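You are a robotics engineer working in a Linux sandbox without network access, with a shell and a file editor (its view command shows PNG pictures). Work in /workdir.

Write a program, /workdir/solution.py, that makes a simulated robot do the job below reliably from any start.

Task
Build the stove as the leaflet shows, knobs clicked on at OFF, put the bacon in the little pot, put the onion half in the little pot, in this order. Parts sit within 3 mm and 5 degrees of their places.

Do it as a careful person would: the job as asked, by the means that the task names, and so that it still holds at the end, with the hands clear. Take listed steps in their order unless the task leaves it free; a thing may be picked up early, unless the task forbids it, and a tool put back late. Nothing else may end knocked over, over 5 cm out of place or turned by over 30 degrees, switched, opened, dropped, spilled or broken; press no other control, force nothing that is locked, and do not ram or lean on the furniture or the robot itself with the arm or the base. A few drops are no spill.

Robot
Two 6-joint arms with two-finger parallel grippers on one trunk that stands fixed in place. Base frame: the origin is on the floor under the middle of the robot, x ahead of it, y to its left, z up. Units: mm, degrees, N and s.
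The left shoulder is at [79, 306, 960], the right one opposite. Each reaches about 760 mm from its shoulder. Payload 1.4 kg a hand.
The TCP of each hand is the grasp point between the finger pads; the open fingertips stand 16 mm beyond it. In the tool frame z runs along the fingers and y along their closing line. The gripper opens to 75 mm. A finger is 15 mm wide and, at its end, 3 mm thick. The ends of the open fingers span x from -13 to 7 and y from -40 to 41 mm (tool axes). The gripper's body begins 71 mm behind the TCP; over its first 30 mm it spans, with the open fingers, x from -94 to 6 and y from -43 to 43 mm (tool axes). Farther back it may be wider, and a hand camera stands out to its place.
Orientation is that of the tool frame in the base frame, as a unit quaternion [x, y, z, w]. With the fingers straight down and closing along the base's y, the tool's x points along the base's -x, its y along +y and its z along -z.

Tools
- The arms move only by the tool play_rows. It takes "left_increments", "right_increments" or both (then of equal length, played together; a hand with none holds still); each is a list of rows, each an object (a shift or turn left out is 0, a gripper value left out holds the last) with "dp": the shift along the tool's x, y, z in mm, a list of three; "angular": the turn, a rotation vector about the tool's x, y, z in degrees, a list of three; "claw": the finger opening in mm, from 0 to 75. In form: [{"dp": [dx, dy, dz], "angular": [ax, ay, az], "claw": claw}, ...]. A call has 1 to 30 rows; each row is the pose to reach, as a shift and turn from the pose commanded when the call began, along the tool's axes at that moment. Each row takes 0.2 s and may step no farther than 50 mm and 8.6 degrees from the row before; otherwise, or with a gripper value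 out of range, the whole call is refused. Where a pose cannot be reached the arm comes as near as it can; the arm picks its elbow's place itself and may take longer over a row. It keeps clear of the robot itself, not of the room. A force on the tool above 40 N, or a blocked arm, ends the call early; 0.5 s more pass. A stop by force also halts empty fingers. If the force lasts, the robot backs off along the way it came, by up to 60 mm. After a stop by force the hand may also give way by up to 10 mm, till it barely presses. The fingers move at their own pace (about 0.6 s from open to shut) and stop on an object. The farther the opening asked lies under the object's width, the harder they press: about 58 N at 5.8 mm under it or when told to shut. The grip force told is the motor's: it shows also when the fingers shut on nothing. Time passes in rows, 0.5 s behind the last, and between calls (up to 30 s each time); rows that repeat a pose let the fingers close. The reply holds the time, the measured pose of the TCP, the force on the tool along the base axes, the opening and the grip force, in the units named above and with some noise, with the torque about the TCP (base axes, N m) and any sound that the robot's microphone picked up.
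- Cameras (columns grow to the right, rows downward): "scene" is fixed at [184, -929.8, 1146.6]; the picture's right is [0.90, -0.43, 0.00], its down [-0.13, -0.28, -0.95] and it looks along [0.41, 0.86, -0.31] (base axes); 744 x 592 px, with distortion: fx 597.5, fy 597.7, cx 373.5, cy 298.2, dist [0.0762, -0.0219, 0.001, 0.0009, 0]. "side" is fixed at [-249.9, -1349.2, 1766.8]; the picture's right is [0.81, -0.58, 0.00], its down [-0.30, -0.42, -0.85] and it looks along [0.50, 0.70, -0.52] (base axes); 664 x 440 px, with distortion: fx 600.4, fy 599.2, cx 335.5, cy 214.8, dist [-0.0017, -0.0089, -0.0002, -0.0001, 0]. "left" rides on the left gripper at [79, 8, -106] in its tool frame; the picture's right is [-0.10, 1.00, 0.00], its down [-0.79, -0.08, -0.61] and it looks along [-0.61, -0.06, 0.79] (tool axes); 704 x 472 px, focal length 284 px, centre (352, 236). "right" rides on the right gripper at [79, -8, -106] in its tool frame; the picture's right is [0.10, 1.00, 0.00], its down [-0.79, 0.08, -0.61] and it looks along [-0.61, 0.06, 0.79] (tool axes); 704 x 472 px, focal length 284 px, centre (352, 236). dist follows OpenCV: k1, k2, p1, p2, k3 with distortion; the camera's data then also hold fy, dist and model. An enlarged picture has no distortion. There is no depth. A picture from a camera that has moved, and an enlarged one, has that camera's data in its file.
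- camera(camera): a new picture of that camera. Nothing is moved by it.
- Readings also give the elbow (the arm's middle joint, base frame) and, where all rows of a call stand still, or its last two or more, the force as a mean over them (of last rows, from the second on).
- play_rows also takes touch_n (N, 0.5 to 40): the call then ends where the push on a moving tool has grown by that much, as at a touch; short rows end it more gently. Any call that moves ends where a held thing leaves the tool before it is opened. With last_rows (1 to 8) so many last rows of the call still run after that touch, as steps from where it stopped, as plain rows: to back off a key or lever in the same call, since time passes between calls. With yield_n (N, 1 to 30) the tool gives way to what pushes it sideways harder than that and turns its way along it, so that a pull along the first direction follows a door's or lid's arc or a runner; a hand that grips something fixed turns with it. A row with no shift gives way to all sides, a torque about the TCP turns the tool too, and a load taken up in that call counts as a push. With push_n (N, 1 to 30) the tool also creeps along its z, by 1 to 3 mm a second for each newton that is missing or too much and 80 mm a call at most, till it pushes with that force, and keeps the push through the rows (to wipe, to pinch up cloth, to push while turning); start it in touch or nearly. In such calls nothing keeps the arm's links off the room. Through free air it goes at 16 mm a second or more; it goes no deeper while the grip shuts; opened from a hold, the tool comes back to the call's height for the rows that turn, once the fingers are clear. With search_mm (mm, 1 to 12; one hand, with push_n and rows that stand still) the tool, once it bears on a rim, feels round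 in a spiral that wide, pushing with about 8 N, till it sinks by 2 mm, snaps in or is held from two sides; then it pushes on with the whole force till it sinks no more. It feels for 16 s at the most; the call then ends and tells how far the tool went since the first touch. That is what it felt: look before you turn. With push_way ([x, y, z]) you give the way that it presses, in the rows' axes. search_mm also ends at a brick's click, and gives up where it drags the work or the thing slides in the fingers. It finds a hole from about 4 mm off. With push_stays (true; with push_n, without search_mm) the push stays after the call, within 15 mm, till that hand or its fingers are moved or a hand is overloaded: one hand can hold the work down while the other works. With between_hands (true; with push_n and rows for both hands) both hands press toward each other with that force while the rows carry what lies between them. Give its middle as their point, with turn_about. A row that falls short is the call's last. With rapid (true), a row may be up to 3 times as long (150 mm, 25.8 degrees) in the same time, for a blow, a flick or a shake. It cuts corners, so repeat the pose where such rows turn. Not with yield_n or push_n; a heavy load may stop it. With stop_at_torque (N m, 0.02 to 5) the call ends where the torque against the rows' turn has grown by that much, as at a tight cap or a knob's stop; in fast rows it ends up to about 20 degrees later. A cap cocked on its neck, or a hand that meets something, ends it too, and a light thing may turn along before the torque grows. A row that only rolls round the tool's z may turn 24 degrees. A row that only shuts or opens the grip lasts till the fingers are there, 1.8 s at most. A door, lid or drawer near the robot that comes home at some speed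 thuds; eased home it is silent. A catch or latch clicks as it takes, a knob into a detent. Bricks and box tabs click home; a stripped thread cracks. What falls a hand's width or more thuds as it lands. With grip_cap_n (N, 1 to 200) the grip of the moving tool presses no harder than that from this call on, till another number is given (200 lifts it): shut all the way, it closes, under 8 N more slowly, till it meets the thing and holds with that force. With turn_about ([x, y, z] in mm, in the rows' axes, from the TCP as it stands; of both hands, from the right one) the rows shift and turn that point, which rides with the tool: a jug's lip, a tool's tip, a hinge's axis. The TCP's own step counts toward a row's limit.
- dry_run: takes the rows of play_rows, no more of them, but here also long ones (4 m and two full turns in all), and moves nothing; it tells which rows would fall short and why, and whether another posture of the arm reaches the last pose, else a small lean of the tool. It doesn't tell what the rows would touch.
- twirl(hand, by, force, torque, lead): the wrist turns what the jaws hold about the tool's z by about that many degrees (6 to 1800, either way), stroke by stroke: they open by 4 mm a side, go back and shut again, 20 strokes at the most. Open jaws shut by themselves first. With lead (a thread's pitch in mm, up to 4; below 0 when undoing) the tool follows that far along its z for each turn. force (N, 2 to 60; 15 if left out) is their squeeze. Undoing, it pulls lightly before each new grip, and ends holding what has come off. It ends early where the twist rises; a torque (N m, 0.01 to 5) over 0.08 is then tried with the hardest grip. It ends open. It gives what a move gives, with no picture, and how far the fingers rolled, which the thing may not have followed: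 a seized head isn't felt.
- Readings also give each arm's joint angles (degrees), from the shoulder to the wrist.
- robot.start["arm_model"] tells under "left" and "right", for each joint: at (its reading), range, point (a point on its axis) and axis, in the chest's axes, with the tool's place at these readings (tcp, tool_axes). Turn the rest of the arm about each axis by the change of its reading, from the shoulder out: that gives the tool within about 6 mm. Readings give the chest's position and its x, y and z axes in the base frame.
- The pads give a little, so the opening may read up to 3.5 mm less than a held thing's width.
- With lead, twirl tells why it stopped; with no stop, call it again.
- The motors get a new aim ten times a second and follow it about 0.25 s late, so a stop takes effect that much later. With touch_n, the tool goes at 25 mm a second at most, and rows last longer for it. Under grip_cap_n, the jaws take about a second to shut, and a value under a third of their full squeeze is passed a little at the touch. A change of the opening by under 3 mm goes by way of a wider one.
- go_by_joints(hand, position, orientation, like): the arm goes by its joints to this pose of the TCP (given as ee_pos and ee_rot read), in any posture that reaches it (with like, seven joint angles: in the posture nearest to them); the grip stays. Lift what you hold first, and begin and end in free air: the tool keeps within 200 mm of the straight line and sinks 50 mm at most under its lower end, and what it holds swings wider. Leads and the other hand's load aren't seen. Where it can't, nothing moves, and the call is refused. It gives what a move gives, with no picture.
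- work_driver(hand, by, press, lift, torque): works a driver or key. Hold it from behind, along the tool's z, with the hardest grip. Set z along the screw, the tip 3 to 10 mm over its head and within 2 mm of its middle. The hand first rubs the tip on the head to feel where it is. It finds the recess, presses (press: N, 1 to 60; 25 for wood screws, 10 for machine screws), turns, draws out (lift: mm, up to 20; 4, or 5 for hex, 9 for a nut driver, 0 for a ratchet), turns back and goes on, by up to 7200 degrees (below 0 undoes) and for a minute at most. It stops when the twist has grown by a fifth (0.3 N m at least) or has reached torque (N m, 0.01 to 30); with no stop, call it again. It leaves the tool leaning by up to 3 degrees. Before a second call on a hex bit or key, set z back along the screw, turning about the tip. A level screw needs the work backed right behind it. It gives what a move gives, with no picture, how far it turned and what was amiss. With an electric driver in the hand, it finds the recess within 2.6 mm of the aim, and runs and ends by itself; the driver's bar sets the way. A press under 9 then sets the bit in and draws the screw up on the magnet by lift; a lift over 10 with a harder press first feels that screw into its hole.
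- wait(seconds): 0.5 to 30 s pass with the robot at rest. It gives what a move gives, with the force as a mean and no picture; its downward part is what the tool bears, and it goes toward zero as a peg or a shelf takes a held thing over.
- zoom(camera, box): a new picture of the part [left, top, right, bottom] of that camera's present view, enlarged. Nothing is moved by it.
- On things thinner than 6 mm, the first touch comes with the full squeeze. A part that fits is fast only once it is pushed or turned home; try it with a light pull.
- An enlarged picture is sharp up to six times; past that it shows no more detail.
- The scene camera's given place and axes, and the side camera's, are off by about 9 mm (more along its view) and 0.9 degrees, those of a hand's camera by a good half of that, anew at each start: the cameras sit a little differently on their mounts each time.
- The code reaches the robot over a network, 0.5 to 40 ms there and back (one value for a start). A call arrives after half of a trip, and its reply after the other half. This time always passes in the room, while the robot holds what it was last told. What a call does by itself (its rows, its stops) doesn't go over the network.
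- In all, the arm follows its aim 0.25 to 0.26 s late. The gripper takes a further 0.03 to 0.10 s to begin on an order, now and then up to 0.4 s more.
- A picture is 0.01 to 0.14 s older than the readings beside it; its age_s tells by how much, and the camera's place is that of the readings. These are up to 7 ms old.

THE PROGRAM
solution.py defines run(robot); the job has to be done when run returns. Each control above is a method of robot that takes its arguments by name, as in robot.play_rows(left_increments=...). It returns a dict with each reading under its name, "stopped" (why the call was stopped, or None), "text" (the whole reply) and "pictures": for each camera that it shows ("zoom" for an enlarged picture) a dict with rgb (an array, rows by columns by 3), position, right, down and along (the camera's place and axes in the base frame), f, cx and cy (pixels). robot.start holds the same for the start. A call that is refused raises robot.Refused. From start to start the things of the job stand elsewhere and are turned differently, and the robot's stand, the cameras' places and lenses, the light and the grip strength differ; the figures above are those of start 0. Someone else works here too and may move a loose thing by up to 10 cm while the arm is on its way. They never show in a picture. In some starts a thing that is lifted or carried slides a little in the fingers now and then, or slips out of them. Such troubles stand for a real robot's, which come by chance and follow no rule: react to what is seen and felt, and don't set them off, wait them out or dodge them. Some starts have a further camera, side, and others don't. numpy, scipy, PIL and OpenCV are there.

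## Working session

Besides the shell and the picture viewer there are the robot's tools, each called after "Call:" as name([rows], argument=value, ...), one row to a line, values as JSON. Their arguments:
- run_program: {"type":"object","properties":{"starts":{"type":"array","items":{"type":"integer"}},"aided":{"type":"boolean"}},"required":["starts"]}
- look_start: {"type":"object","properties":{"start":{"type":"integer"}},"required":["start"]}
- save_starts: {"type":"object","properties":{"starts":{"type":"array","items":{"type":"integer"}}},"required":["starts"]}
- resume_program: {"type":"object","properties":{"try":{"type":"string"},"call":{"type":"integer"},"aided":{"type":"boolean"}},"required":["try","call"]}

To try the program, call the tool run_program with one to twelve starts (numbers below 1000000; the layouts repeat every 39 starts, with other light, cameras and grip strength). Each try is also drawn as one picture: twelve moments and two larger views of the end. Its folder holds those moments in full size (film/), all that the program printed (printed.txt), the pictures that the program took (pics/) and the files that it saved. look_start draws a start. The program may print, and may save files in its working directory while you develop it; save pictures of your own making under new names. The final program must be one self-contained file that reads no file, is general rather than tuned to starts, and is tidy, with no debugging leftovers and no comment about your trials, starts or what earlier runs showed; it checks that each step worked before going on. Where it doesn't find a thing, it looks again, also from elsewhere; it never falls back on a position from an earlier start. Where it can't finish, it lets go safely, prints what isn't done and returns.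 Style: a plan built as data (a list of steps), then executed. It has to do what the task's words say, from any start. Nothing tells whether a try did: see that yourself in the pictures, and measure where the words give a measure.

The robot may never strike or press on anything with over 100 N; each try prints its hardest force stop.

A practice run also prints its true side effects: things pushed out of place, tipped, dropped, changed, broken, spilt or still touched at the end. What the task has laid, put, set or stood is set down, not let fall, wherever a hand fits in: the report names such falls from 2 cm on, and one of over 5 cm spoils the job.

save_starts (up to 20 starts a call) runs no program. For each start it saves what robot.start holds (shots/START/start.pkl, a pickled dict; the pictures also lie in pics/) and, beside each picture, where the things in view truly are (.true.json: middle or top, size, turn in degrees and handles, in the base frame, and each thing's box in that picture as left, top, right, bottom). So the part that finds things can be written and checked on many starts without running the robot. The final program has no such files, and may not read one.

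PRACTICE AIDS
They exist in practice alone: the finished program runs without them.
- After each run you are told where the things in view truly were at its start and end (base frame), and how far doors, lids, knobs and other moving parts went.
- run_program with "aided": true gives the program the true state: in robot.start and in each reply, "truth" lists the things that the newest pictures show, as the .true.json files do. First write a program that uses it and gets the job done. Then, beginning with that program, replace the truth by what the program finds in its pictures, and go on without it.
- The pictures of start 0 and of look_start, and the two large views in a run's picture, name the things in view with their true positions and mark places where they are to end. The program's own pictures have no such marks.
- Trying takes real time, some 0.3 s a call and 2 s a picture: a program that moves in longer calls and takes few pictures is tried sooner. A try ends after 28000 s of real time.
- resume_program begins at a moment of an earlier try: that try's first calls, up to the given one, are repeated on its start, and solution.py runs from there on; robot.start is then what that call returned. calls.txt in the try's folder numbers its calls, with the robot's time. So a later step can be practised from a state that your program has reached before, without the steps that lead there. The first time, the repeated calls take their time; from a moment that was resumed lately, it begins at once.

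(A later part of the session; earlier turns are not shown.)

```bash
cd /workdir; cat src/60_seeing.py src/70_planning.py
```

```text
# ---------------------------------------------------------------- finding things in pictures

GOOD_FIT, POOR_FIT, NO_FIT = 0.45, 0.36, 0.29
SLID = 1.25

# The tool's axes, turned so that z runs from the hand's camera to the TCP.
SIGHT_AXES = rot_y(-37)


def best_fit(fits):
    return max(fits, key=lambda fit: fit.score, default=Fit(HOME, 0.0, 0, None))


def fit_stove_about(view, frame, turns, reach=60, bodies=((STOVE, HOME),), others=()):
    """The best fit of the stove within reach (mm) of a pose, turned by about one of the angles."""
    starts = slide(view, bodies, [frame @ pose(rot_z(yaw)) for yaw in turns], reach, others, grain=3, keep=3)
    fits = [refine([view], bodies, start, spread(15, 4), others, reach=8) for _, start in starts]
    return best_fit(fit for fit in fits if fit.count > 100)


def find_stove(view):
    """The best fit of the stove anywhere within reach."""
    places = floor_grid((250, -500), (800, 700), 16)
    origins = np.dstack([places, np.full(places.shape[:2], WORKTOP + STOVE_HEIGHT)])
    turns = [yaw + half for yaw in range(-12, 13, 6) for half in (0, 180)]
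    yaws = range(0, 180, 12)
    likely = likely_places(colour_match([view], STOVE_COLOURS, origins, yaws), origins, yaws, 3)
    return best_fit(fit_stove_about(view, frame, turns) for _, frame in likely)


def fit_stove(scene, view):
    """The stove, with the parts that are fast on it, near where it is expected in the view."""
    arm, doubt = view.arm, np.sqrt(np.diag(scene.calibration.doubt(view)))
    fast = [thing for thing in scene.built if thing.kind.name not in (POT.name, *FOOD)]
    bodies = [(STOVE, HOME)] + [(thing.kind.shape, thing.frame) for thing in fast]
    others = scene.bodies(arm.held, *fast) + ([(arm.held.kind.shape, arm.tool @ arm.grip)] if arm.held else [])
    if doubt[:3].max() > 80:
        return fit_stove_about(view, scene.stove, range(-32, 33, 4), 130, bodies, others)
    if doubt[:3].max() > 8:
        return fit_stove_about(view, scene.stove, range(-8, 9, 4), 60, bodies, others)
    prior = spread(3 * doubt[:3] + 1, 3 * doubt[3:] + 0.4)
    starts = slide(view, bodies, [scene.stove], 4 * doubt[:3].max() + 6, others, grain=2, keep=2)
    fits = [refine([view], bodies, scene.stove, prior, others, 6 if doubt[:3].max() > 3 else 3, start)
            for _, start in starts]
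    return best_fit(fit for fit in fits if fit.count > 40)


def fit_near(view, kind, expected, prior, others, tries, reach):
    """The fit of a part that should be at expected; where that is poor, the tries are slid over the view."""
    bodies = [(kind.shape, HOME)]
    fit = refine([view], bodies, expected, prior, others, reach=2.5)
    if fit.score > GOOD_FIT + 0.15:
        return fit
    return best_fit([fit] + [refine([view], bodies, start, 4 * prior, others, reach=2)
                             for _, start in slide(view, bodies, tries, reach, others, keep=4)])


def fit_in_hand(view, kind, tool, grip):
    """The fit of a held part: about as it was gripped, unless it has clearly turned or slid between the pads.

    How far away a small part is hardly shows, so this is let change only about as much as sliding down changes it.
    """
    def refined(start, mm, degrees):
        rates = np.kron(np.eye(2), tool[:3, :3]) @ lever(SIGHT_AXES, grip[:3, 3])
        prior = rates @ spread((mm, 0.7, min(mm, depth)), (2.5, degrees, 2.5)) @ rates.T
        return refine([view], bodies, tool @ grip, prior, reach=2.5, start=start)

    def worth(fit):
        return (fit.score - 0.25) * fit.count * (abs((inverse(tool) @ fit.frame @ inverse(grip))[1, 3]) < 3.5)

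    bodies = [(kind.shape, HOME)]
    depth = math.inf if kind is POT else 0.6 + 4 * (tool[2, :3] @ SIGHT_AXES[:, 2]) ** 2
    kept = refined(None, 0.6, 2)
    turns = itertools.product((0, -4, 4), sorted(range(-24, 25, 4), key=abs), (0, -4, 4))
    tries = [tool @ pose(turn(angles)) @ grip for angles in turns] if kept.score < GOOD_FIT + 0.2 else [tool @ grip]
    starts = [None] + [start for reach in (3, 14) for _, start in slide(view, bodies, tries, reach, keep=5)]
    slid = max((refined(start, 5, 10) for start in starts), key=worth)
    debug_note("   kept/slid", kept.score, kept.count, slid.score, slid.count, worth(slid) / max(worth(kept), 1))  #DBG
    return slid if worth(slid) > SLID * worth(kept) and slid.score > GOOD_FIT + 0.05 else kept


def fit_handles(views, fit, others, known=None):
    """The pot's fit turned to where its handles show clearly; else turned as known before, or with a poor score."""
    bodies, fixed = [(POT.shape, HOME)], spread(0.3, (0.2, 0.2, 4))
    fits = [refine(views, bodies, fit.frame @ pose(rot_z(yaw)), fixed, others, reach=2) for yaw in range(0, 180, 6)]
    worths, yaws = np.array([((turned.score - 0.3) * turned.count, yaw_of(turned.frame)) for turned in fits]).T
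    best = np.argmax(worths)
    if worths[best] > worths[np.abs(wrap(yaws - yaws[best], 180)) > 10].max() + 8:
        return refine(views, bodies, fits[best].frame, spread(1.5, (0.5, 0.5, 2)), others, reach=1.5)
    if known is not None and length((fit.frame - known)[:2, 3]) < 8:
        return fit._replace(frame=fit.frame @ pose(rot_z(yaw_of(known) - yaw_of(fit.frame))))
    return fit._replace(score=min(fit.score, POOR_FIT))


def find_board(scene, views, side):
    """The best fit of a board on that side of the stove."""
    middle, yaws = scene.stove[:2, 3] + [0, side * 390], range(-8, 9, 2)
    places = floor_grid(middle - 200, middle + 200, 4)
    origins = np.dstack([places, np.full(places.shape[:2], scene.table)])
    prior, others = spread((15, 15, 0.5), (0.1, 0.1, 3)), [(STOVE, scene.stove)]
    return best_fit(refine(views, [(BOARD, HOME)], frame, prior, others, reach=8)
                    for _, frame in likely_places(outline_match(views, BOARD_OUTLINE, origins, yaws), origins, yaws, 8))


def fit_part(scene, views, kind, frames, reach, others, keep=4):
    """The best fit of a part that rests as one of the frames does, within reach (mm) of there."""
    view, bodies, fits = views[0], [(kind.shape, HOME)], []
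    eye = view.frame[:3, 3]
    for _, start in slide(view, bodies, frames, reach, others, grain=1.5, keep=keep):
        height = min(frames, key=lambda frame: np.abs(frame - start)[:3, :3].sum())[2, 3]
        place = eye + (start[:3, 3] - eye) * (height - eye[2]) / (start[2, 3] - eye[2])
        for rest in scene.rests(kind, place, yaw_of(start)):
            if abs(lean_of(rest) - lean_of(start)) < 16:
                place = eye + (start[:3, 3] - eye) * (rest[2, 3] - eye[2]) / (start[2, 3] - eye[2])
                lean, slack = (6.0, 3.0) if lean_of(rest) > 1 else (0.6, 1.0)
                prior = spread((6, 6, slack), (lean, lean, 12 if kind.period else lean))
                fit = refine(views, bodies, pose(rest[:3, :3], place), prior, others, reach=2.5)
                fits.append(fit._replace(score=fit.score - 0.002 * lean))
    return best_fit(fits)


def fit_any_turn(scene, views, kind, place, reach, others):
    """The best fit of a part near a place, however it is turned."""
    yaws = range(0, kind.period, 15 if kind.radius < 40 else 8) or [0]
    frames = [rest for yaw in yaws for rest in scene.rests(kind, place, yaw)]
    fit = fit_part(scene, views, kind, frames, reach, others, keep=4 if kind.period else 2)
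    if kind.period and kind is not POT and fit.score > 0.2:
        frames = [fit.frame @ pose(rot_z(yaw)) for yaw in yaws]
        fit = best_fit([fit, fit_part(scene, views, kind, frames, 2, others)])
    return fit


def fit_askew(view, kind, fit, others):
    """The fit as it is if it is good; else the best one near it, however the part leans."""
    if fit.score > GOOD_FIT + 0.12 or not fit.count:
        return fit
    lean, bodies = math.degrees(math.atan(0.85 * BOARD_HEIGHT / kind.radius)), [(kind.shape, HOME)]
    leans = [turn(rot_z(way)[0] * lean * share) for way in range(0, 360, 30) for share in (0.5, 1.1)]
    yaws = yaw_of(fit.frame) + np.array([0, -7, 7] if kind.period else [0])
    frames = [fit.frame] + [pose(leant @ rot_z(yaw), fit.frame[:3, 3]) for leant in leans for yaw in yaws]
    free = best_fit(refine([view], bodies, start, spread(4, 5), others)
                    for _, start in slide(view, bodies, frames, 10, others, keep=6))
    return best_fit([fit, free._replace(score=free.score - 0.04)])


def clearest_views(views, kind, place, others):
    """The few views that show most of a part at that place, the best first."""
    def worth(view):
        return len(view.contour([(kind.shape, pose(None, place))], others)) / length(view.frame[:3, 3] - place)

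    ranked = sorted(((worth(view), view) for view in views), key=lambda pair: -pair[0])
    return [view for value, view in ranked[:3] if value > 0.4 * ranked[0][0]]


def identify(scene, views, kinds, place, closely=False, itself=None):
    """The best (score, part) near a place for a part that lies in one of these ways."""
    others = [(STOVE, scene.stove)] + [body for body in scene.bodies(itself) if length(body[1][:3, 3] - place) < 220]
    clear, found = clearest_views(views, kinds[0], place, others), [(0.0, Thing(kinds[0], shift(*place)))]
    for kind in kinds if clear else ():
        fit = fit_any_turn(scene, clear, kind, place, 25 if closely else 14, others)
        fit = fit_askew(clear[0], kind, fit, others) if closely else fit
        fit = fit_handles(clear, fit, others) if kind is POT and fit.score > 0.3 else fit
        found.append((fit.score, Thing(kind, fit.frame)))
    return max(found, key=lambda pair: pair[0])


def find_parts(scene, views, kinds):
    """What may be parts of these kinds, where no known thing is, as (colour match, score, part)."""
    low, high = scene.extent()
    origins = scene.grounded(floor_grid((max(low[0] - 110, 180), low[1] - 230), high + [0, 170], 5))
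    found = []
    for match, frame in likely_places(colour_match(views, kinds[0].colours, origins, [0]), origins, [0], 16):
        if len(found) < scene.lacking(kinds[0].name) + 3 and match > 0.1 and not scene.taken(kinds[0], frame):
            found.append((match, *identify(scene, views, kinds, frame[:3, 3])))
            debug_note("candidate", found[-1][2].kind.name, frame[:3, 3], match, found[-1][1], found[-1][2].frame[:3, 3], lean_of(found[-1][2].frame), yaw_of(found[-1][2].frame))  #DBG
    return found


# ---------------------------------------------------------------- choosing holds and routes

HOVER, FINGER_GAP = 50.0, 4.0
RELAY_COST, UNSAFE_COST = 9.0, 70.0

# Heights above the pot's floor at which food may be let go where the hand does not fit in, with their costs.
DROPS, LONGEST_FALL = ((4, 0), (9, 1), (14, 3), (18, 7), (25, 26), (32, 32), (39, 40)), 40

# A place for a part: its pose on the stove, the turns that are as good, how high above it the part meets its
# guide, and its cost.
Goal = namedtuple("Goal", "seat turns entry cost")

# One carry. hold is the tool's pose on the part, landing the part's pose on the stove when it is set down.
Leg = namedtuple("Leg", "cost arm hold width landing entry final")


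def crowding(blocks, tools, width):
    """The cost of each tool pose from how near the hand comes to obstacles."""
    free = gaps(blocks, tools, hand_points(width), enough=10.0)
    return (1.5 * np.maximum(3 - free, 0) ** 2 + (10 - free) / 10).sum(0)


def opening(blocks, tool, width):
    """How far to open the fingers round a part, so that they have room on both their sides."""
    least = crowding(blocks, tool[None], width + 2 * FINGER_GAP)
    for gap in (10.0, 8.0, 6.0, 5.0):
        if crowding(blocks, tool[None], width + 3 * gap) < least + 1:
            return min(width + 2 * gap, OPEN)
    return width + 2 * FINGER_GAP


def way_in(tools):
    """The steepest direction along the pads, from which the fingers come down round a part."""
    return unit(UP - tools[..., :3, 1] * tools[..., 2:3, 1])


def posture_costs(arm, tools):
    """The cost of each tool pose from how awkward it is for the arm; endless if out of reach."""
    joints, raised = arm.joints_for(tools), arm.joints_for(shift(z=0.6 * HOVER) @ tools)
    elbow, sway, roll = (joints[..., k] - arm.offsets[k] for k in (2, 4, 5))
    costs = (np.maximum(62 - elbow, elbow - 130).clip(0) / 14) ** 2 + ((sway - 90) / 30) ** 2 + (roll / 70) ** 2
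    for failed in arm.shunned:
        near = np.linalg.norm(tools[:, :3, 3] - failed[:3, 3], axis=1) < 30
        costs += 8 * near * np.exp(6 * ((tools[:, :3, :3] * failed[:3, :3]).sum((1, 2)) - 3))
    lacking = np.maximum(4 - arm.spare(joints), 1 - arm.spare(raised)).clip(0)
    return np.where((arm.spare(joints) > 0) & (lacking < 9), costs + 5 * lacking, np.inf)


def hold_costs(arms, kind, frame, turns, blocks):
    """The cost of each hold on a part that stands at frame and is turned, by turn, arm, azimuth and variant."""
    tools, allowed = frame @ kind.holds.poses, np.isfinite(kind.holds.costs)
    wanted = np.any([np.roll(allowed, angle // AZIMUTHS.step, 0) for angle in turns], 0)
    costs = np.full((len(arms), *wanted.shape), np.inf)
    costs[:, wanted] = [posture_costs(arm, tools[wanted]) for arm in arms]
    for width in np.unique(kind.holds.widths) if blocks else ():
        chosen = (costs.min(0) < 25) & (kind.holds.widths == width)
        near, opened = tools[chosen], width + 2 * FINGER_GAP
        near[:, :3, 3] += 30 * way_in(near)
        costs[:, chosen] += np.maximum(crowding(blocks, tools[chosen], opened), crowding(ROBOT_BLOCKS, near, opened))
        costs[:, ~chosen & (kind.holds.widths == width)] = np.inf
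    return np.array([np.roll(costs, -angle // AZIMUTHS.step, 1) for angle in turns])


def leant(kind, place, lean):
    """The pose of a part that touches down at a place with its top leant towards the robot."""
    rotation = rot_y(-lean)
    height = kind.radius * rotation[2, 0] + kind.height / 2 * rotation[2, 2]
    return pose(rotation, place + height * UP) @ shift(z=-kind.height / 2)


def take_costs(scene, arms, thing):
    """The cost of taking a part where it lies, by arm, azimuth and variant."""
    return hold_costs(arms, thing.kind, thing.frame, [0], scene.blocks(thing))[0] + thing.kind.holds.costs


def put_costs(scene, arms, thing, goals):
    """Pairs of a goal that is worth a thought and the cost of each hold on the part there."""
    blocks, pairs, least = scene.blocks(thing), [], np.inf
    for goal in sorted(goals, key=lambda goal: goal.cost):
        if goal.cost < least + 4:
            put = 2 * hold_costs(arms, thing.kind, scene.stove @ goal.seat, goal.turns, blocks) + goal.cost
            pairs.append((goal, put))
            least = min(least, (put + thing.kind.holds.costs).min())
    return pairs


def rough_cost(scene, arms, thing, goals):
    """About what it will cost to bring a part to one of these goals, in one hold or in two."""
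    take = take_costs(scene, arms, thing)
    put = np.min([costs.min(0) for _, costs in put_costs(scene, arms, thing, goals)], 0)
    return min((take + put).min(), take.min() + RELAY_COST + (put + thing.kind.holds.costs).min(), UNSAFE_COST)


def plan_leg(scene, arms, thing, goals, inertia):
    """The next carry on a part's cheapest way to one of its goals.

    Where no hand can take it there in one hold, it is first set down where it can be taken anew.
    inertia is the cost of a hold that lies far from where its arm is now.
    """
    kind, blocks, take = thing.kind, scene.blocks(thing), take_costs(scene, arms, thing)
    take += [inertia * np.minimum(np.abs(arm.joints_for(thing.frame @ kind.holds.poses) - arm.joints).sum(-1) / 90, 1)
             for arm in arms]

    def cheapest(costs, goal, final):
        which, arm, azimuth, variant = np.unravel_index(np.argmin(costs), costs.shape)
        return Leg(costs.min(), arms[arm], kind.holds.poses[azimuth, variant], kind.holds.widths[variant],
                   goal.seat @ pose(rot_z(goal.turns[which])), goal.entry, final)

    puts = put_costs(scene, arms, thing, goals)
    legs = [cheapest(take + put, goal, True) for goal, put in puts]
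    finish = np.min([put.min(0) for _, put in puts], 0) + kind.holds.costs

    def relay(spot, lean, obstacles):
        seat, turns = leant(kind, spot, lean), range(0, 360 if lean else kind.period or 360, 10)
        there = hold_costs(arms, kind, shift(*spot), turns, obstacles)
        onward = (there + finish).min((1, 2, 3), keepdims=True) + RELAY_COST + lean
        there = hold_costs(arms, kind, seat, turns, obstacles) if lean else there
        return cheapest(take + there + onward, Goal(inverse(scene.stove) @ seat, turns, 0.0, 0.0), False)

    for lean in (0, 20):
        if min(leg.cost for leg in legs) > take.min() + finish.min() + RELAY_COST + lean:
            bounds = sorted(((relay(spot, lean, []).cost, *spot) for spot in scene.free_spots(thing)))
            for bound, *spot in bounds[:25]:
                if bound + 2 < min(leg.cost for leg in legs):
                    legs.append(relay(np.array(spot), lean, blocks))
    return min(legs, key=lambda leg: leg.cost)


def eased_landing(scene, leg):
    """The landing of a part that may have slid or turned in the fingers, put right as far as the hand has room.

    Food keeps its turn and may end a little aside or be let go a little higher. Other parts may only lean.
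    """
    arm, kind, landing = leg.arm, leg.arm.held.kind, scene.stove @ leg.landing
    middle = shift(z=kind.height / 2)
    slid, turned = difference(landing @ leg.hold @ arm.grip @ middle, landing @ middle).reshape(2, 3)
    if leg.final and kind.name in FOOD:
        offs = np.array([np.r_[height * UP + share * slid, turned] for height in range(5) for share in (0, 0.5, 1)])
    else:
        rise = kind.radius * math.sin(math.radians(length(turned[:2])))
        offs = np.outer(np.linspace(0, 1, 4), [0, 0, rise, *turned[:2], 0])
    landings = np.array([nudged(landing @ middle, off) @ inverse(middle) for off in offs])
    costs = crowding(scene.blocks(arm.held), shift(z=-1) @ landings @ inverse(arm.grip), arm.width + 2 * FINGER_GAP)
    return landings[np.argmin(costs + offs ** 2 @ [0.3, 0.3, 0.5, 0.15, 0.15, 0])]


def goals_over(scene, kind, place, cost=0.0):
    """The goals for a piece of food over a place, given from the pot's middle; low and level ones cost least."""
    floor, goals = carry(scene.stove @ scene.pot.frame, POT_FLOOR * UP), []
    for (drop, fall_cost), lean in itertools.product(DROPS, (0, 18, 36)):
        seat = leant(kind, floor + place + drop * UP, lean)
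        if carry(seat, UP * kind.height / 2)[2] - kind.height / 2 - floor[2] < LONGEST_FALL:
            entry = POT.height - POT_FLOOR - drop
            goals.append(Goal(inverse(scene.stove) @ seat, ALL_ROUND, entry, cost + fall_cost + lean / 2.5))
    return goals


def goals_in_pot(scene, arms, kind):
    """The goals for a piece of food. It keeps off the other piece, or leaves a place that is easy to reach for it."""
    def by_wall(food):
        return circle(POT_FLOOR_RADIUS - food.radius - 4, 0)

    def is_other(food):
        return food.name in FOOD and food.name != kind.name

    def with_other(place, food, there, cost):
        return cost + max(food.radius + kind.radius + 1 - length((there - place)[:2]), 0) ** 2 / 2

    middle = (scene.stove @ scene.pot.frame)[:3, 3]
    inside = [(food, frame[:3, 3] - middle, 0.0) for food, frame in scene.things(*scene.loose) if is_other(food)]
    to_come = [(thing.kind, there, rough_cost(scene, arms, thing, goals_over(scene, thing.kind, there)))
               for thing in scene.loose if is_other(thing.kind) for there in by_wall(thing.kind)]
    places = np.vstack([by_wall(kind), circle(19, 0)[:12 * len(inside)]])
    costs = [min((with_other(place, *other) for other in inside + to_come), default=0.0) for place in places]
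    return [goal for place, cost in zip(places, costs) for goal in goals_over(scene, kind, place, cost - min(costs))]


def goals_of(scene, arms, step, kind):
    if step.seat is None:
        return goals_in_pot(scene, arms, kind)
    return [Goal(step.seat, range(0, 360, kind.period or 10), step.entry, 0.0)]


def leg_for(scene, arms, thing, step, inertia):
    """The next carry of a part in a step. If it leans so that no hand can take it squarely, it counts as level."""
    leg = plan_leg(scene, arms, thing, goals_of(scene, arms, step, thing.kind), inertia)
    if leg.cost > UNSAFE_COST and 1 < lean_of(thing.frame) < 16:
        thing.frame = levelled(thing.frame)
        return leg_for(scene, arms, thing, step, inertia)
    return leg
```

```bash
cd /workdir; cat > dev/sheet555.py <<'E'
import sys, cv2, numpy as np
run=sys.argv[1]; names=sys.argv[2:]
ims=[]
for n in names:
    im=cv2.imread(f'runs/{run}/pics/{n}.png'); im=cv2.resize(im,(int(im.shape[1]*420/im.shape[0]),420))
    c=np.zeros((420,630,3),np.uint8); c[:,:min(630,im.shape[1])]=im[:,:630]
    cv2.putText(c,n,(5,20),0,0.7,(0,255,255),2); ims.append(c)
while len(ims)%3: ims.append(np.zeros_like(ims[0]))
cv2.imwrite('view/s.png',np.vstack([np.hstack(ims[i:i+3]) for i in range(0,len(ims),3)]))
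E
python dev/sheet555.py 052_start555 149_left 154_zoom 158_left 168_zoom 173_left 199_zoom 203_left 216_zoom 224_zoom; sed -n 140,232p runs/052_start555/calls.txt | cut -c1-170
```

```text
140 304.3 s play_rows
141 309.3 s play_rows
142 309.4 s camera
143 311.2 s play_rows
144 312.2 s play_rows
145 314.1 s play_rows
146 314.9 s play_rows
147 315.9 s play_rows
148 318.4 s play_rows
149 319.7 s play_rows
150 319.7 s camera
151 324.9 s play_rows
152 325.0 s zoom
153 327.8 s play_rows
154 328.7 s play_rows
155 329.7 s play_rows
156 331.2 s play_rows
157 334.3 s play_rows
158 335.3 s play_rows
159 337.1 s play_rows
160 337.8 s go_by_joints
161 341.2 s play_rows
162 341.3 s camera
163 344.3 s play_rows
164 344.3 s camera
165 349.8 s play_rows
166 349.9 s zoom
167 352.7 s play_rows
168 354.1 s play_rows
169 359.3 s play_rows
170 359.4 s camera
171 361.3 s play_rows
172 362.2 s play_rows
173 363.2 s play_rows
174 365.2 s play_rows
175 366.7 s play_rows
176 367.5 s play_rows
177 368.4 s play_rows
178 371.0 s play_rows
179 371.7 s play_rows
180 371.8 s camera
181 376.9 s play_rows
182 376.9 s zoom
183 381.2 s play_rows
184 381.3 s zoom
185 382.3 s play_rows
186 384.0 s play_rows
187 384.8 s go_by_joints
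188 390.1 s play_rows
189 390.1 s zoom
190 393.0 s play_rows
191 393.9 s play_rows
192 394.9 s play_rows
193 395.8 s play_rows
194 397.3 s play_rows
195 400.1 s play_rows
196 400.1 s camera
197 402.0 s play_rows
198 403.1 s play_rows
199 404.0 s play_rows
200 405.1 s play_rows
201 406.8 s play_rows
202 408.4 s play_rows
203 409.1 s play_rows
204 410.1 s play_rows
205 412.7 s play_rows
206 413.4 s play_rows
207 413.4 s camera
208 419.6 s play_rows
209 419.6 s zoom
210 424.0 s play_rows
211 424.0 s zoom
212 425.0 s play_rows
213 426.8 s play_rows
214 427.6 s go_by_joints
215 432.8 s play_rows
216 432.9 s zoom
217 435.7 s play_rows
218 436.6 s play_rows
219 437.4 s play_rows
220 439.1 s play_rows
221 439.9 s go_by_joints
222 443.4 s play_rows
223 443.4 s zoom
224 446.2 s play_rows
225 447.2 s play_rows
226 448.6 s play_rows
227 451.4 s play_rows
228 451.5 s camera
229 453.4 s play_rows
230 455.1 s play_rows
231 456.7 s play_rows
232 457.4 s play_rows
```

View /workdir/view/s.png

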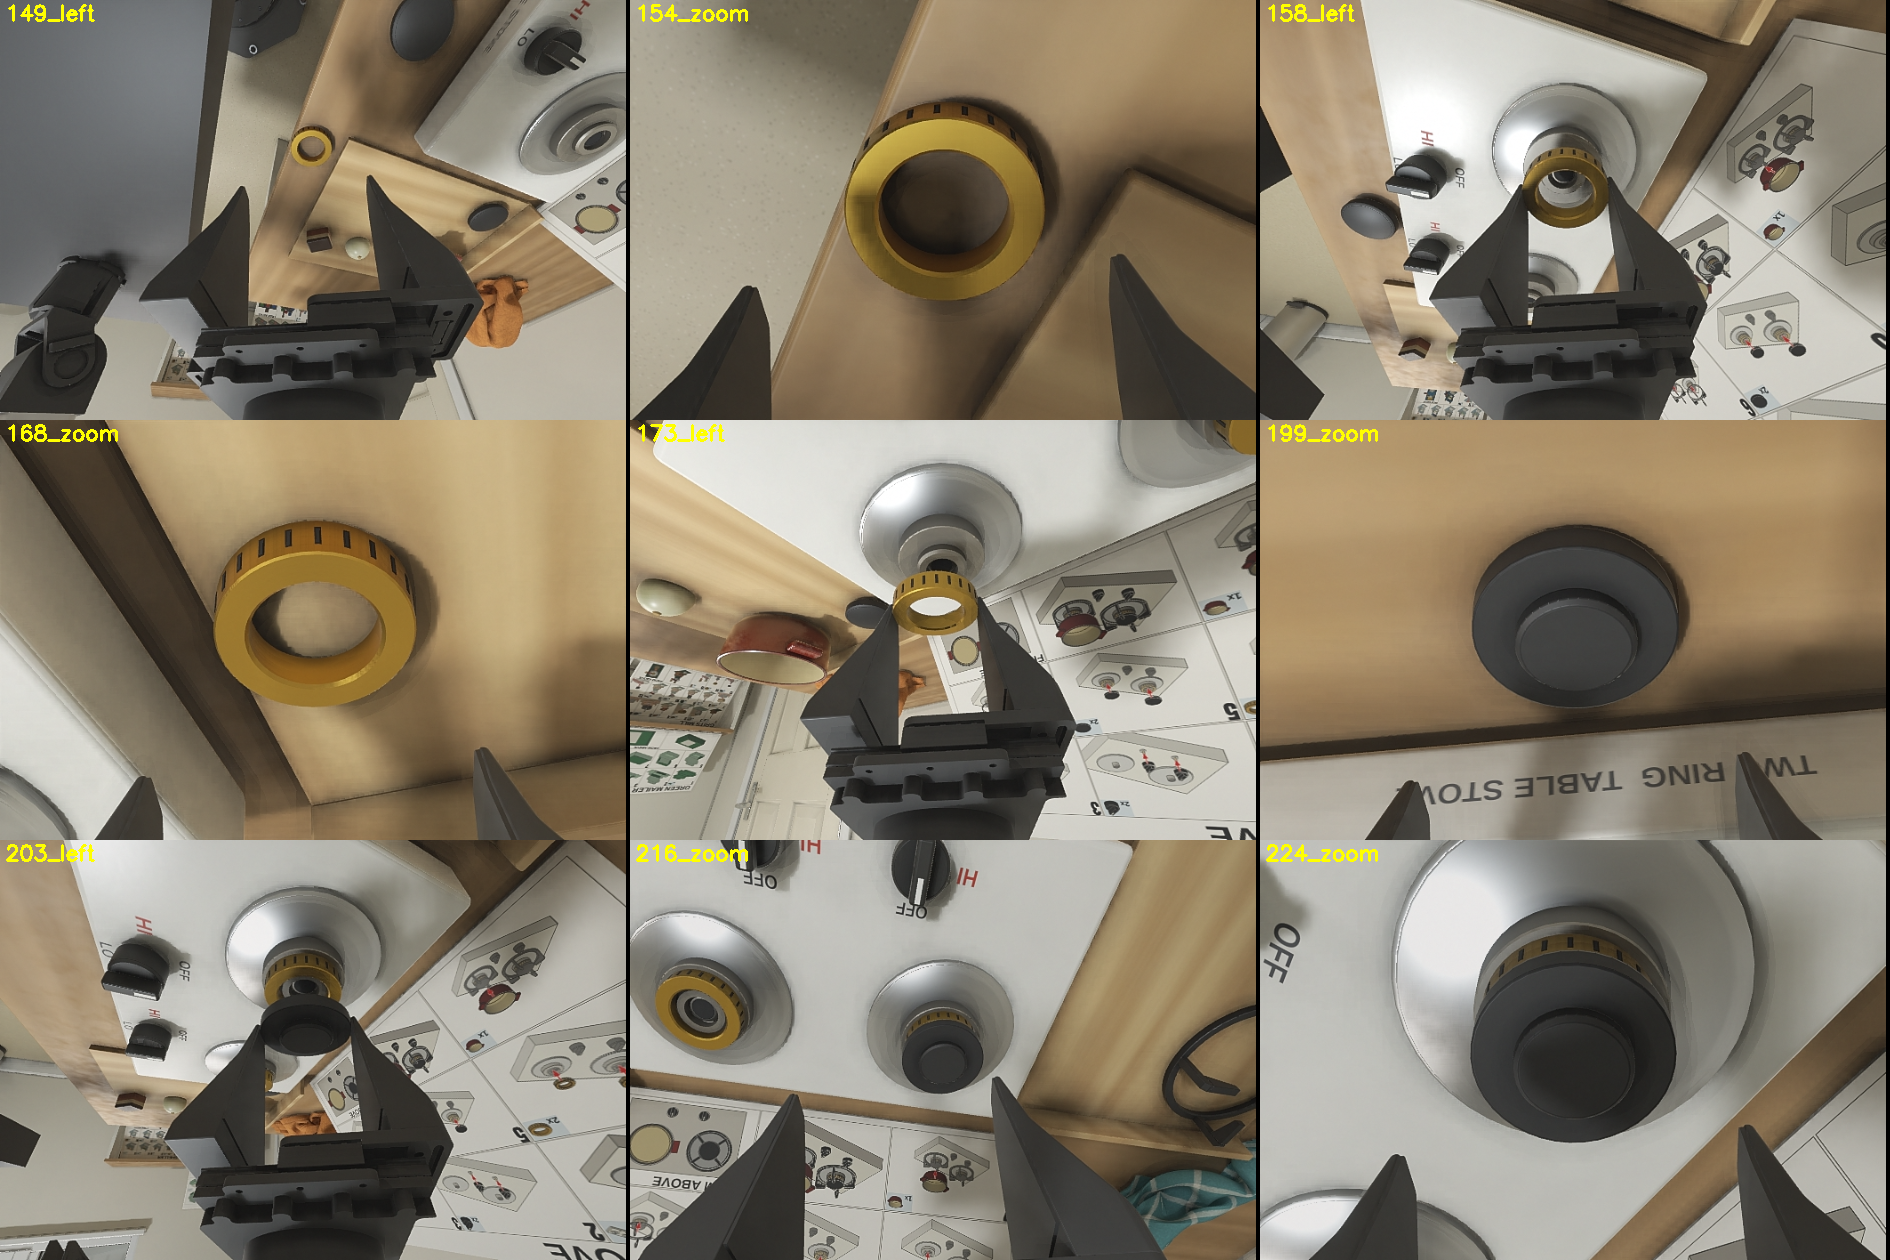

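```bash
cd /workdir; python dev/sheet555.py 052_start555 140_zoom 151_left 166_left 183_zoom 194_left 196_left; cat src/50_arm.py
```

```text
# ---------------------------------------------------------------- where the arms truly are

class Calibration:
    """A Kalman filter for the stove's place and for all that the motors' readings leave out.

    Each arm has 24 numbers: joint offsets, its footing, its tool's fitting, and offsets that hold for the
    present posture alone. Every sight of the stove corrects them, and the stove's top defines the level.
    """

    LASTING = [1, 1, 1, 3.5, 2.8, 2.8] + [6, 5, 2, 0.3, 1.0, 0.3] + [0.5, 0.5, 0.5, 0.2, 0.2, 0.15]
    PASSING = np.array([0.07, 0.06, 0.06, 0.1, 0.1, 0.09])
    STOVE_DOUBT = np.array([100.0, 100.0, 10.0, 20.0])

    def __init__(self):
        self.state = np.zeros(52)
        self.covariance = np.diag(np.r_[self.STOVE_DOUBT, np.tile(np.r_[self.LASTING, self.PASSING], 2)] ** 2)

    @staticmethod
    def share(side):
        return slice(4, 28) if side > 0 else slice(28, 52)

    def errors(self, side):
        return self.state[self.share(side)].reshape(4, 6)

    @property
    def stove(self):
        return pose(rot_z(self.state[3]), self.state[:3])

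    def put_stove(self, frame):
        """Forget where the stove stood and start from this pose."""
        self.state[:4] = *frame[:3, 3], yaw_of(frame)
        self.covariance[:4] = self.covariance[:, :4] = 0
        self.covariance[:4, :4] = np.diag(self.STOVE_DOUBT ** 2)

    def moved(self, side, travel):
        kept = 0.95 * math.exp(-travel / 25)
        passing = slice(self.share(side).stop - 6, self.share(side).stop)
        self.state[passing] *= kept
        self.covariance[passing] *= kept
        self.covariance[:, passing] *= kept
        self.covariance[passing, passing] += (1 - kept ** 2) * np.diag(self.PASSING ** 2)

    def sensitivity(self, view):
        """How the stove's pose as the view places it, less its estimate, changes with each number."""
        arm, point = view.arm, self.state[:3]
        joints = view.angles + arm.offsets
        tool, by_joints = arm.pose_of(joints), jacobian(arm.side, joints, point)
        result = np.zeros((6, 52))
        result[[0, 1, 2, 5], [0, 1, 2, 3]] = -1
        by_footing, by_fitting = lever(np.eye(3), point - shoulder(arm.side)), lever(tool[:3, :3], point - tool[:3, 3])
        result[:, self.share(arm.side)] = np.hstack([by_joints, by_footing, by_fitting, by_joints])
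        return result

    def doubt(self, view):
        """Covariance of where the stove will show in the view."""
        rates = self.sensitivity(view)
        return rates @ self.covariance @ rates.T

    def absorb(self, view, fit):
        seen, before = inverse(view.frame) @ fit.frame, self.state.copy()
        for _ in range(3):
            miss, rates = difference(view.arm.place(view).frame @ seen, self.stove), self.sensitivity(view)
            gain = self.covariance @ rates.T @ np.linalg.inv(rates @ self.covariance @ rates.T + 4 * fit.covariance)
            self.state = before - gain @ (miss - rates @ (self.state - before))
        self.covariance -= gain @ rates @ self.covariance
        self.covariance = (self.covariance + self.covariance.T) / 2
        view.arm.place(view)


# ---------------------------------------------------------------- moving an arm

class Trouble(Exception):
    """A step did not go as planned; the arm has to draw back and look again."""


class Arm:
    """One arm, steered joint by joint so that each joint's friction, play and sag can be made up for."""

    FRICTION, FRICTION_PER_TORQUE = np.array([0.3, 0.24, 0.33, 0.62, 0.67, 0.72]), np.array([0, 0.11, 0.09, 0.3, 0, 0])
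    BIAS = np.array([0.0, -0.14, -0.14, -0.04, 0.0, 0.0])
    PLAY = np.array([0.17, 0.05, 0.01, 0.02, 0.08, 0.06])
    SAG = np.array([0.0, 0.06, 0.0, 0.72, 0.68, 0.0])
    GIVE = np.array([0.72, 0.72, 0.72, 5.7, 5.7, 5.7])
    LEAST_STEP = np.array([0.12, 0.35, 0.5, 0.4, 0.3, 0.4])

    def __init__(self, robot, hand, calibration):
        self.robot, self.hand, self.side, self.calibration = robot, hand, SIDES[hand], calibration
        self.held, self.grip, self.heard, self.shunned = None, HOME, "", []
        self.slack, self.trim = np.zeros(6), np.zeros(6)
        self.order = self.motors = backward(self.side, self.reading(robot.start))
        self.width = robot.start[hand + "_width"]
        picture = robot.start["pictures"][hand]
        self.nominal_mount = inverse(self.reading(robot.start)) @ camera_frame(picture)
        self.mount = camera_mount(picture, self.nominal_mount, self.width)

    def reading(self, reply):
        return pose(Rotation.from_quat(reply[self.hand + "_ee_rot"]).as_matrix(), reply[self.hand + "_ee_pos"])

    def turned_to(self, motors):
        self.slack = np.clip(self.slack - (motors - self.motors), -self.PLAY, self.PLAY)
        self.motors = motors

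    @property
    def offsets(self):
        errors = self.calibration.errors(self.side)
        return errors[0] + errors[3]

    def burden(self, joints, push=0.0):
        """Torques from the held part's weight, and from pushing it down with so many newtons."""
        weight = self.held.kind.weight if self.held else 0.0
        return (weight - push) * load_torques(self.side, joints, self.grip[:3, 3])

    @property
    def angles(self):
        return self.motors + self.slack + self.SAG * (weight_torques(self.side, self.motors) + self.burden(self.motors))

    @property
    def joints(self):
        return self.angles + self.offsets

    @property
    def tool(self):
        return self.pose_of(self.joints)

    def ends(self):
        errors, foot = self.calibration.errors(self.side), pose(None, shoulder(self.side))
        return nudged(foot, errors[1]) @ inverse(foot), nudged(HOME, errors[2])

    def pose_of(self, joints):
        footing, fitting = self.ends()
        return footing @ forward(self.side, joints) @ fitting

    def joints_for(self, tools):
        footing, fitting = self.ends()
        return backward(self.side, inverse(footing) @ tools @ inverse(fitting))

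    def spare(self, joints):
        return np.minimum(spare_travel(joints - self.offsets), wrist_room(joints))

    def nearly(self, tool, pivot=None, least_bend=25):
        """Joints for a pose, with the tool leant outward, about itself or a pivot, by as much as it takes to reach."""
        about = shift(*tool[:3, 3] if pivot is None else pivot)
        axis = np.cross(unit((about[:3, 3] - shoulder(self.side)) * [1, 1, 0]), UP)
        angles = np.linspace(0, 35 if pivot is None else 50, 350)
        leans = np.tile(HOME, (len(angles), 1, 1))
        leans[:, :3, :3] = Rotation.from_rotvec(np.outer(angles, axis), True).as_matrix()
        joints = self.joints_for(about @ leans @ inverse(about) @ tool)
        motors = joints - self.offsets
        overbent = np.maximum(motors[:, 3] - HIGHEST[3], -wrist_room(joints))
        lacking = np.maximum(STRETCHED + least_bend - motors[:, 2], 0) + np.maximum(overbent, 0)
        return np.clip(motors[np.argmin(lacking)], LOWEST, HIGHEST) + self.offsets

    def stance(self, azimuth, distance, height, tilt, twist, pivot=None):
        """Joints for an easy pose given from the shoulder, with angles counted away from the other arm.

        To see a pivot that lies far away, the hand leans about it and backs off till the view is steep enough.
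        """
        place = shoulder(self.side) * [1, 1, 0] + rot_z(self.side * azimuth) @ [distance, 0, height]
        tool = pose(pointing(self.side * (azimuth + twist), tilt), place)
        if pivot is None:
            return self.nearly(tool, None, 36)

        def sight(joints):
            return carry(self.pose_of(joints), self.mount[:3, 3]) - pivot

        return min((self.nearly(shift(z=back) @ tool, pivot, 36) for back in range(0, 201, 25)),
                   key=lambda joints: length(sight(joints)) / 900 - unit(sight(joints))[2])

    def straight(self, tool, first, last, way=UP):
        """Joint waypoints on a line from a pose, from one distance along it to another."""
        distances = np.linspace(first, last, 2 + int(abs(last - first) / 15))
        return [self.nearly(shift(*way * distance) @ tool) for distance in distances]

    def aimed(self, point, target):
        """Joints that bring a point of the tool to a target by the shoulder and the wrist alone."""
        joints, used = self.joints, [1, 3, 4]
        for _ in range(3):
            now = carry(self.pose_of(joints), point)
            joints[used] += np.linalg.solve(jacobian(self.side, joints, now)[:3, used], target - now)
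        return joints

    def blend(self, motors, tool):
        """Take in a reading of the joints and one of the tool's pose."""
        rates = jacobian(self.side, motors, tool[:3, 3])
        miss = difference(tool, forward(self.side, motors))
        self.turned_to(motors + np.linalg.solve(rates.T @ rates + np.eye(6), rates.T @ miss))

    def call(self, control, **arguments):
        """Use a control that moves the arm, and take in the readings that it gives."""
        try:
            reply = control(**arguments)
        except self.robot.Refused as refusal:
            raise Trouble(f"the {self.hand} arm cannot move: {refusal}") from refusal
        before = self.motors
        self.blend(np.delete(reply[self.hand + "_joint angles"], 2), self.reading(reply))
        self.calibration.moved(self.side, np.abs(self.motors - before).sum())
        self.width = reply[self.hand + "_width"]
        self.heard += str(reply.get("heard", ""))
        self.reply = reply  #DBG
        return reply

    def anchor(self, motors):
        """Give the arm an order in absolute terms, from which all later rows count."""
        motors = np.clip(motors, LOWEST, HIGHEST)
        tool = forward(self.side, motors)
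        reply = self.call(self.robot.go_by_joints, hand=self.hand, like=np.insert(motors, 2, 0.0).tolist(),
                          position=tool[:3, 3].tolist(),
                          orientation=Rotation.from_matrix(tool[:3, :3]).as_quat().tolist())
        self.order = self.motors if reply["stopped"] else motors

    def rows_between(self, start, end):
        """The joint orders after start up to end, in steps that a row can take."""
        step = difference(forward(self.side, end), forward(self.side, start))
        if length(step[:3]) < 49.5 and length(step[3:]) < 8.5:
            return [end]
        middle = (start + end) / 2
        return self.rows_between(start, middle) + self.rows_between(middle, end)

    def send(self, orders, claw, **options):
        """Send joint orders as the rows of one call; give why it was stopped, if it was."""
        moves = [inverse(forward(self.side, self.order)) @ forward(self.side, order) for order in orders]
        rows = [{"dp": move[:3, 3].tolist(), "angular": turn_of(move[:3, :3]).tolist()} for move in moves]
        if claw is not None:
            rows[0]["claw"] = float(claw)
        reply = self.call(self.robot.play_rows, **{self.hand + "_increments": rows}, **options)
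        debug_play(self, reply)  #DBG
        if fell_short := re.search(r"as far as the arm can: row (\d+)", reply["text"]):
            self.order = [self.order, *orders][int(fell_short[1]) - 1]
            self.anchor(self.order)
            return "out of reach"
        self.order = self.motors if reply["stopped"] else orders[-1]
        return reply["stopped"]

    def play(self, orders, claw=None, endings=None, **options):
        """Play joint orders, one for each row. endings are the rows to add where a call ends on that order.

        An arm that merely rests behind its last order may be called blocked. That drops the order, and with it
        the pull that bears the load, so it is given again at once.
        """
        rows = []
        for order, following, ending in itertools.zip_longest(orders, orders[1:], endings or ()):
            rows += self.rows_between(rows[-1] if rows else self.order, order)
            if following is not None and len(rows) + len(self.rows_between(order, following)) <= 27:
                continue
            rows += ending or []
            stopped = self.send(rows, claw, **options)
            resting = re.search(rf"row {len(rows)} .*blocked", stopped or "")
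            if resting and self.lead_share(rows[-1], self.motors) < 1.25:
                stopped = self.send(rows[-1:], None, rapid=True)
                stopped = None if "blocked" in (stopped or "") else stopped
            if stopped:
                raise Trouble(f"the {self.hand} arm did not get there: {stopped}")
            rows = []

    def lead_share(self, order, motors):
        """How far an order lies ahead of the motors, as a share of the most that the controller takes."""
        ahead = difference(forward(self.side, order), forward(self.side, motors))
        return max(length(ahead[:3]) / 92, length(ahead[3:]) / 13.8)

    def follow(self, path, rest=1, push=0.0, **options):
        """Follow joint angles row by row, each joint ordered ahead by what its load and its friction will take.

        Where that is far ahead, a call ends on an order that only bears the load.
        """
        now, ways, orders, endings = self.joints, np.zeros(6), [], []
        for joints in path + path[-1:] * rest:
            moving = (np.sign(joints - now) * ways > 0) | (np.abs(joints - now) > 0.4 * self.LEAST_STEP)
            ways, now = np.where(moving, np.sign(joints - now), ways), np.where(moving, joints, now)
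            torques = weight_torques(self.side, now) + self.burden(now)
            motors = now - self.offsets - self.SAG * torques + np.where(ways, ways * self.PLAY, -self.slack)
            lead = self.BIAS + self.trim - self.GIVE * self.burden(now, push)
            bearing = motors + lead / max(1.0, self.lead_share(motors + lead, motors))
            orders.append(bearing + ways * (self.FRICTION + self.FRICTION_PER_TORQUE * np.abs(torques)))
            endings.append([orders[-1], orders[-1], bearing] * int(self.lead_share(orders[-1], motors) > 0.6))
        self.play(orders, endings=endings, **options)
        self.slack = np.where(ways, -ways * self.PLAY, self.slack)
        self.calibration.moved(self.side, np.abs(np.diff(path, axis=0)).sum())
        debug_follow(self, motors, ways, path, push)  #DBG

    def correct(self, joints):
        """Make a small move in free air; what the joints stay behind is added to the next orders."""
        asked = np.abs(joints - self.joints) > 0.4 * self.LEAST_STEP
        self.follow([joints])
        behind = np.clip((joints - self.joints) * asked, -2, 2)
        self.trim = np.clip(self.trim + 0.8 * (behind - np.clip(behind, -0.12, 0.12)), -4, 4)

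    def timed(self, waypoints, pace):
        """Rows along joint waypoints at pace mm a row, starting and ending gently.

        The nearer the elbow is to its stretch, the slower it has to turn, or it swings past its reading.
        """
        dense = np.vstack([np.linspace(a, b, 2 + int(np.abs(b - a).max() / 3), endpoint=False)
                           for a, b in zip(waypoints, waypoints[1:])] + [waypoints[-1]])
        tools = [forward(self.side, joints) for joints in dense]
        steps = np.array([difference(a, b) for a, b in zip(tools[1:], tools)])
        steps = np.maximum(np.linalg.norm(steps[:, :3], axis=1), 5.8 * np.linalg.norm(steps[:, 3:], axis=1))
        for_elbow = np.abs(np.diff(300 / np.maximum(dense[:, 2] - STRETCHED, 8)))
        rows = np.r_[0, np.cumsum(np.maximum(steps / pace, for_elbow) + 1e-6)]
        speeds = np.arange(math.ceil(rows[-1] + 1.5)) + 0.5
        speeds = np.minimum(np.minimum(speeds, speeds[::-1]) / 1.8, 1)
        marks = np.cumsum(speeds) / speeds.sum() * rows[-1]
        marks = np.r_[marks, np.full(3 * (dense[-1, 2] < 40), rows[-1])]
        return list(np.stack([np.interp(marks, rows, column) for column in dense.T], 1))

    def glide(self, *legs, **options):
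        """Move along legs, each given as (joint waypoints, pace)."""
        path = [self.joints]
        for waypoints, pace in legs:
            path += self.timed([path[-1], *waypoints], pace)
        self.follow(path[1:], **options)

    def place(self, view):
        view.frame = self.pose_of(view.angles + self.offsets) @ self.mount
        return view

    def look(self, at=None, size=None):
        """A picture from the hand: all of its view, or size mm round a point."""
        if size is None:
            reply = self.robot.camera(camera=self.hand)
        else:
            lens = self.robot.start["pictures"][self.hand]
            whole = np.array(lens["rgb"].shape[1::-1])
            local = carry(inverse(self.tool @ self.mount), at)
            half = whole / 2 * np.clip(lens["f"] * size / max(local[2], 1.0) / whole[1], 1 / 6, 1)
            middle = np.clip(local[:2] / max(local[2], 1.0) * lens["f"] + whole / 2, half, whole - half)
            box = np.r_[middle - half, middle + half].round().astype(int).tolist()
            reply = self.robot.zoom(camera=self.hand, box=box)
        picture = reply["pictures"][self.hand if size is None else "zoom"]
        self.blend(self.motors, camera_frame(picture) @ inverse(self.nominal_mount))
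        view = View(picture)
        view.arm, view.angles = self, self.angles
        view.blind = gripper_mask(self.place(view), self.tool, self.width)
        debug_look(self, view, picture, reply)  #DBG
        return view
```

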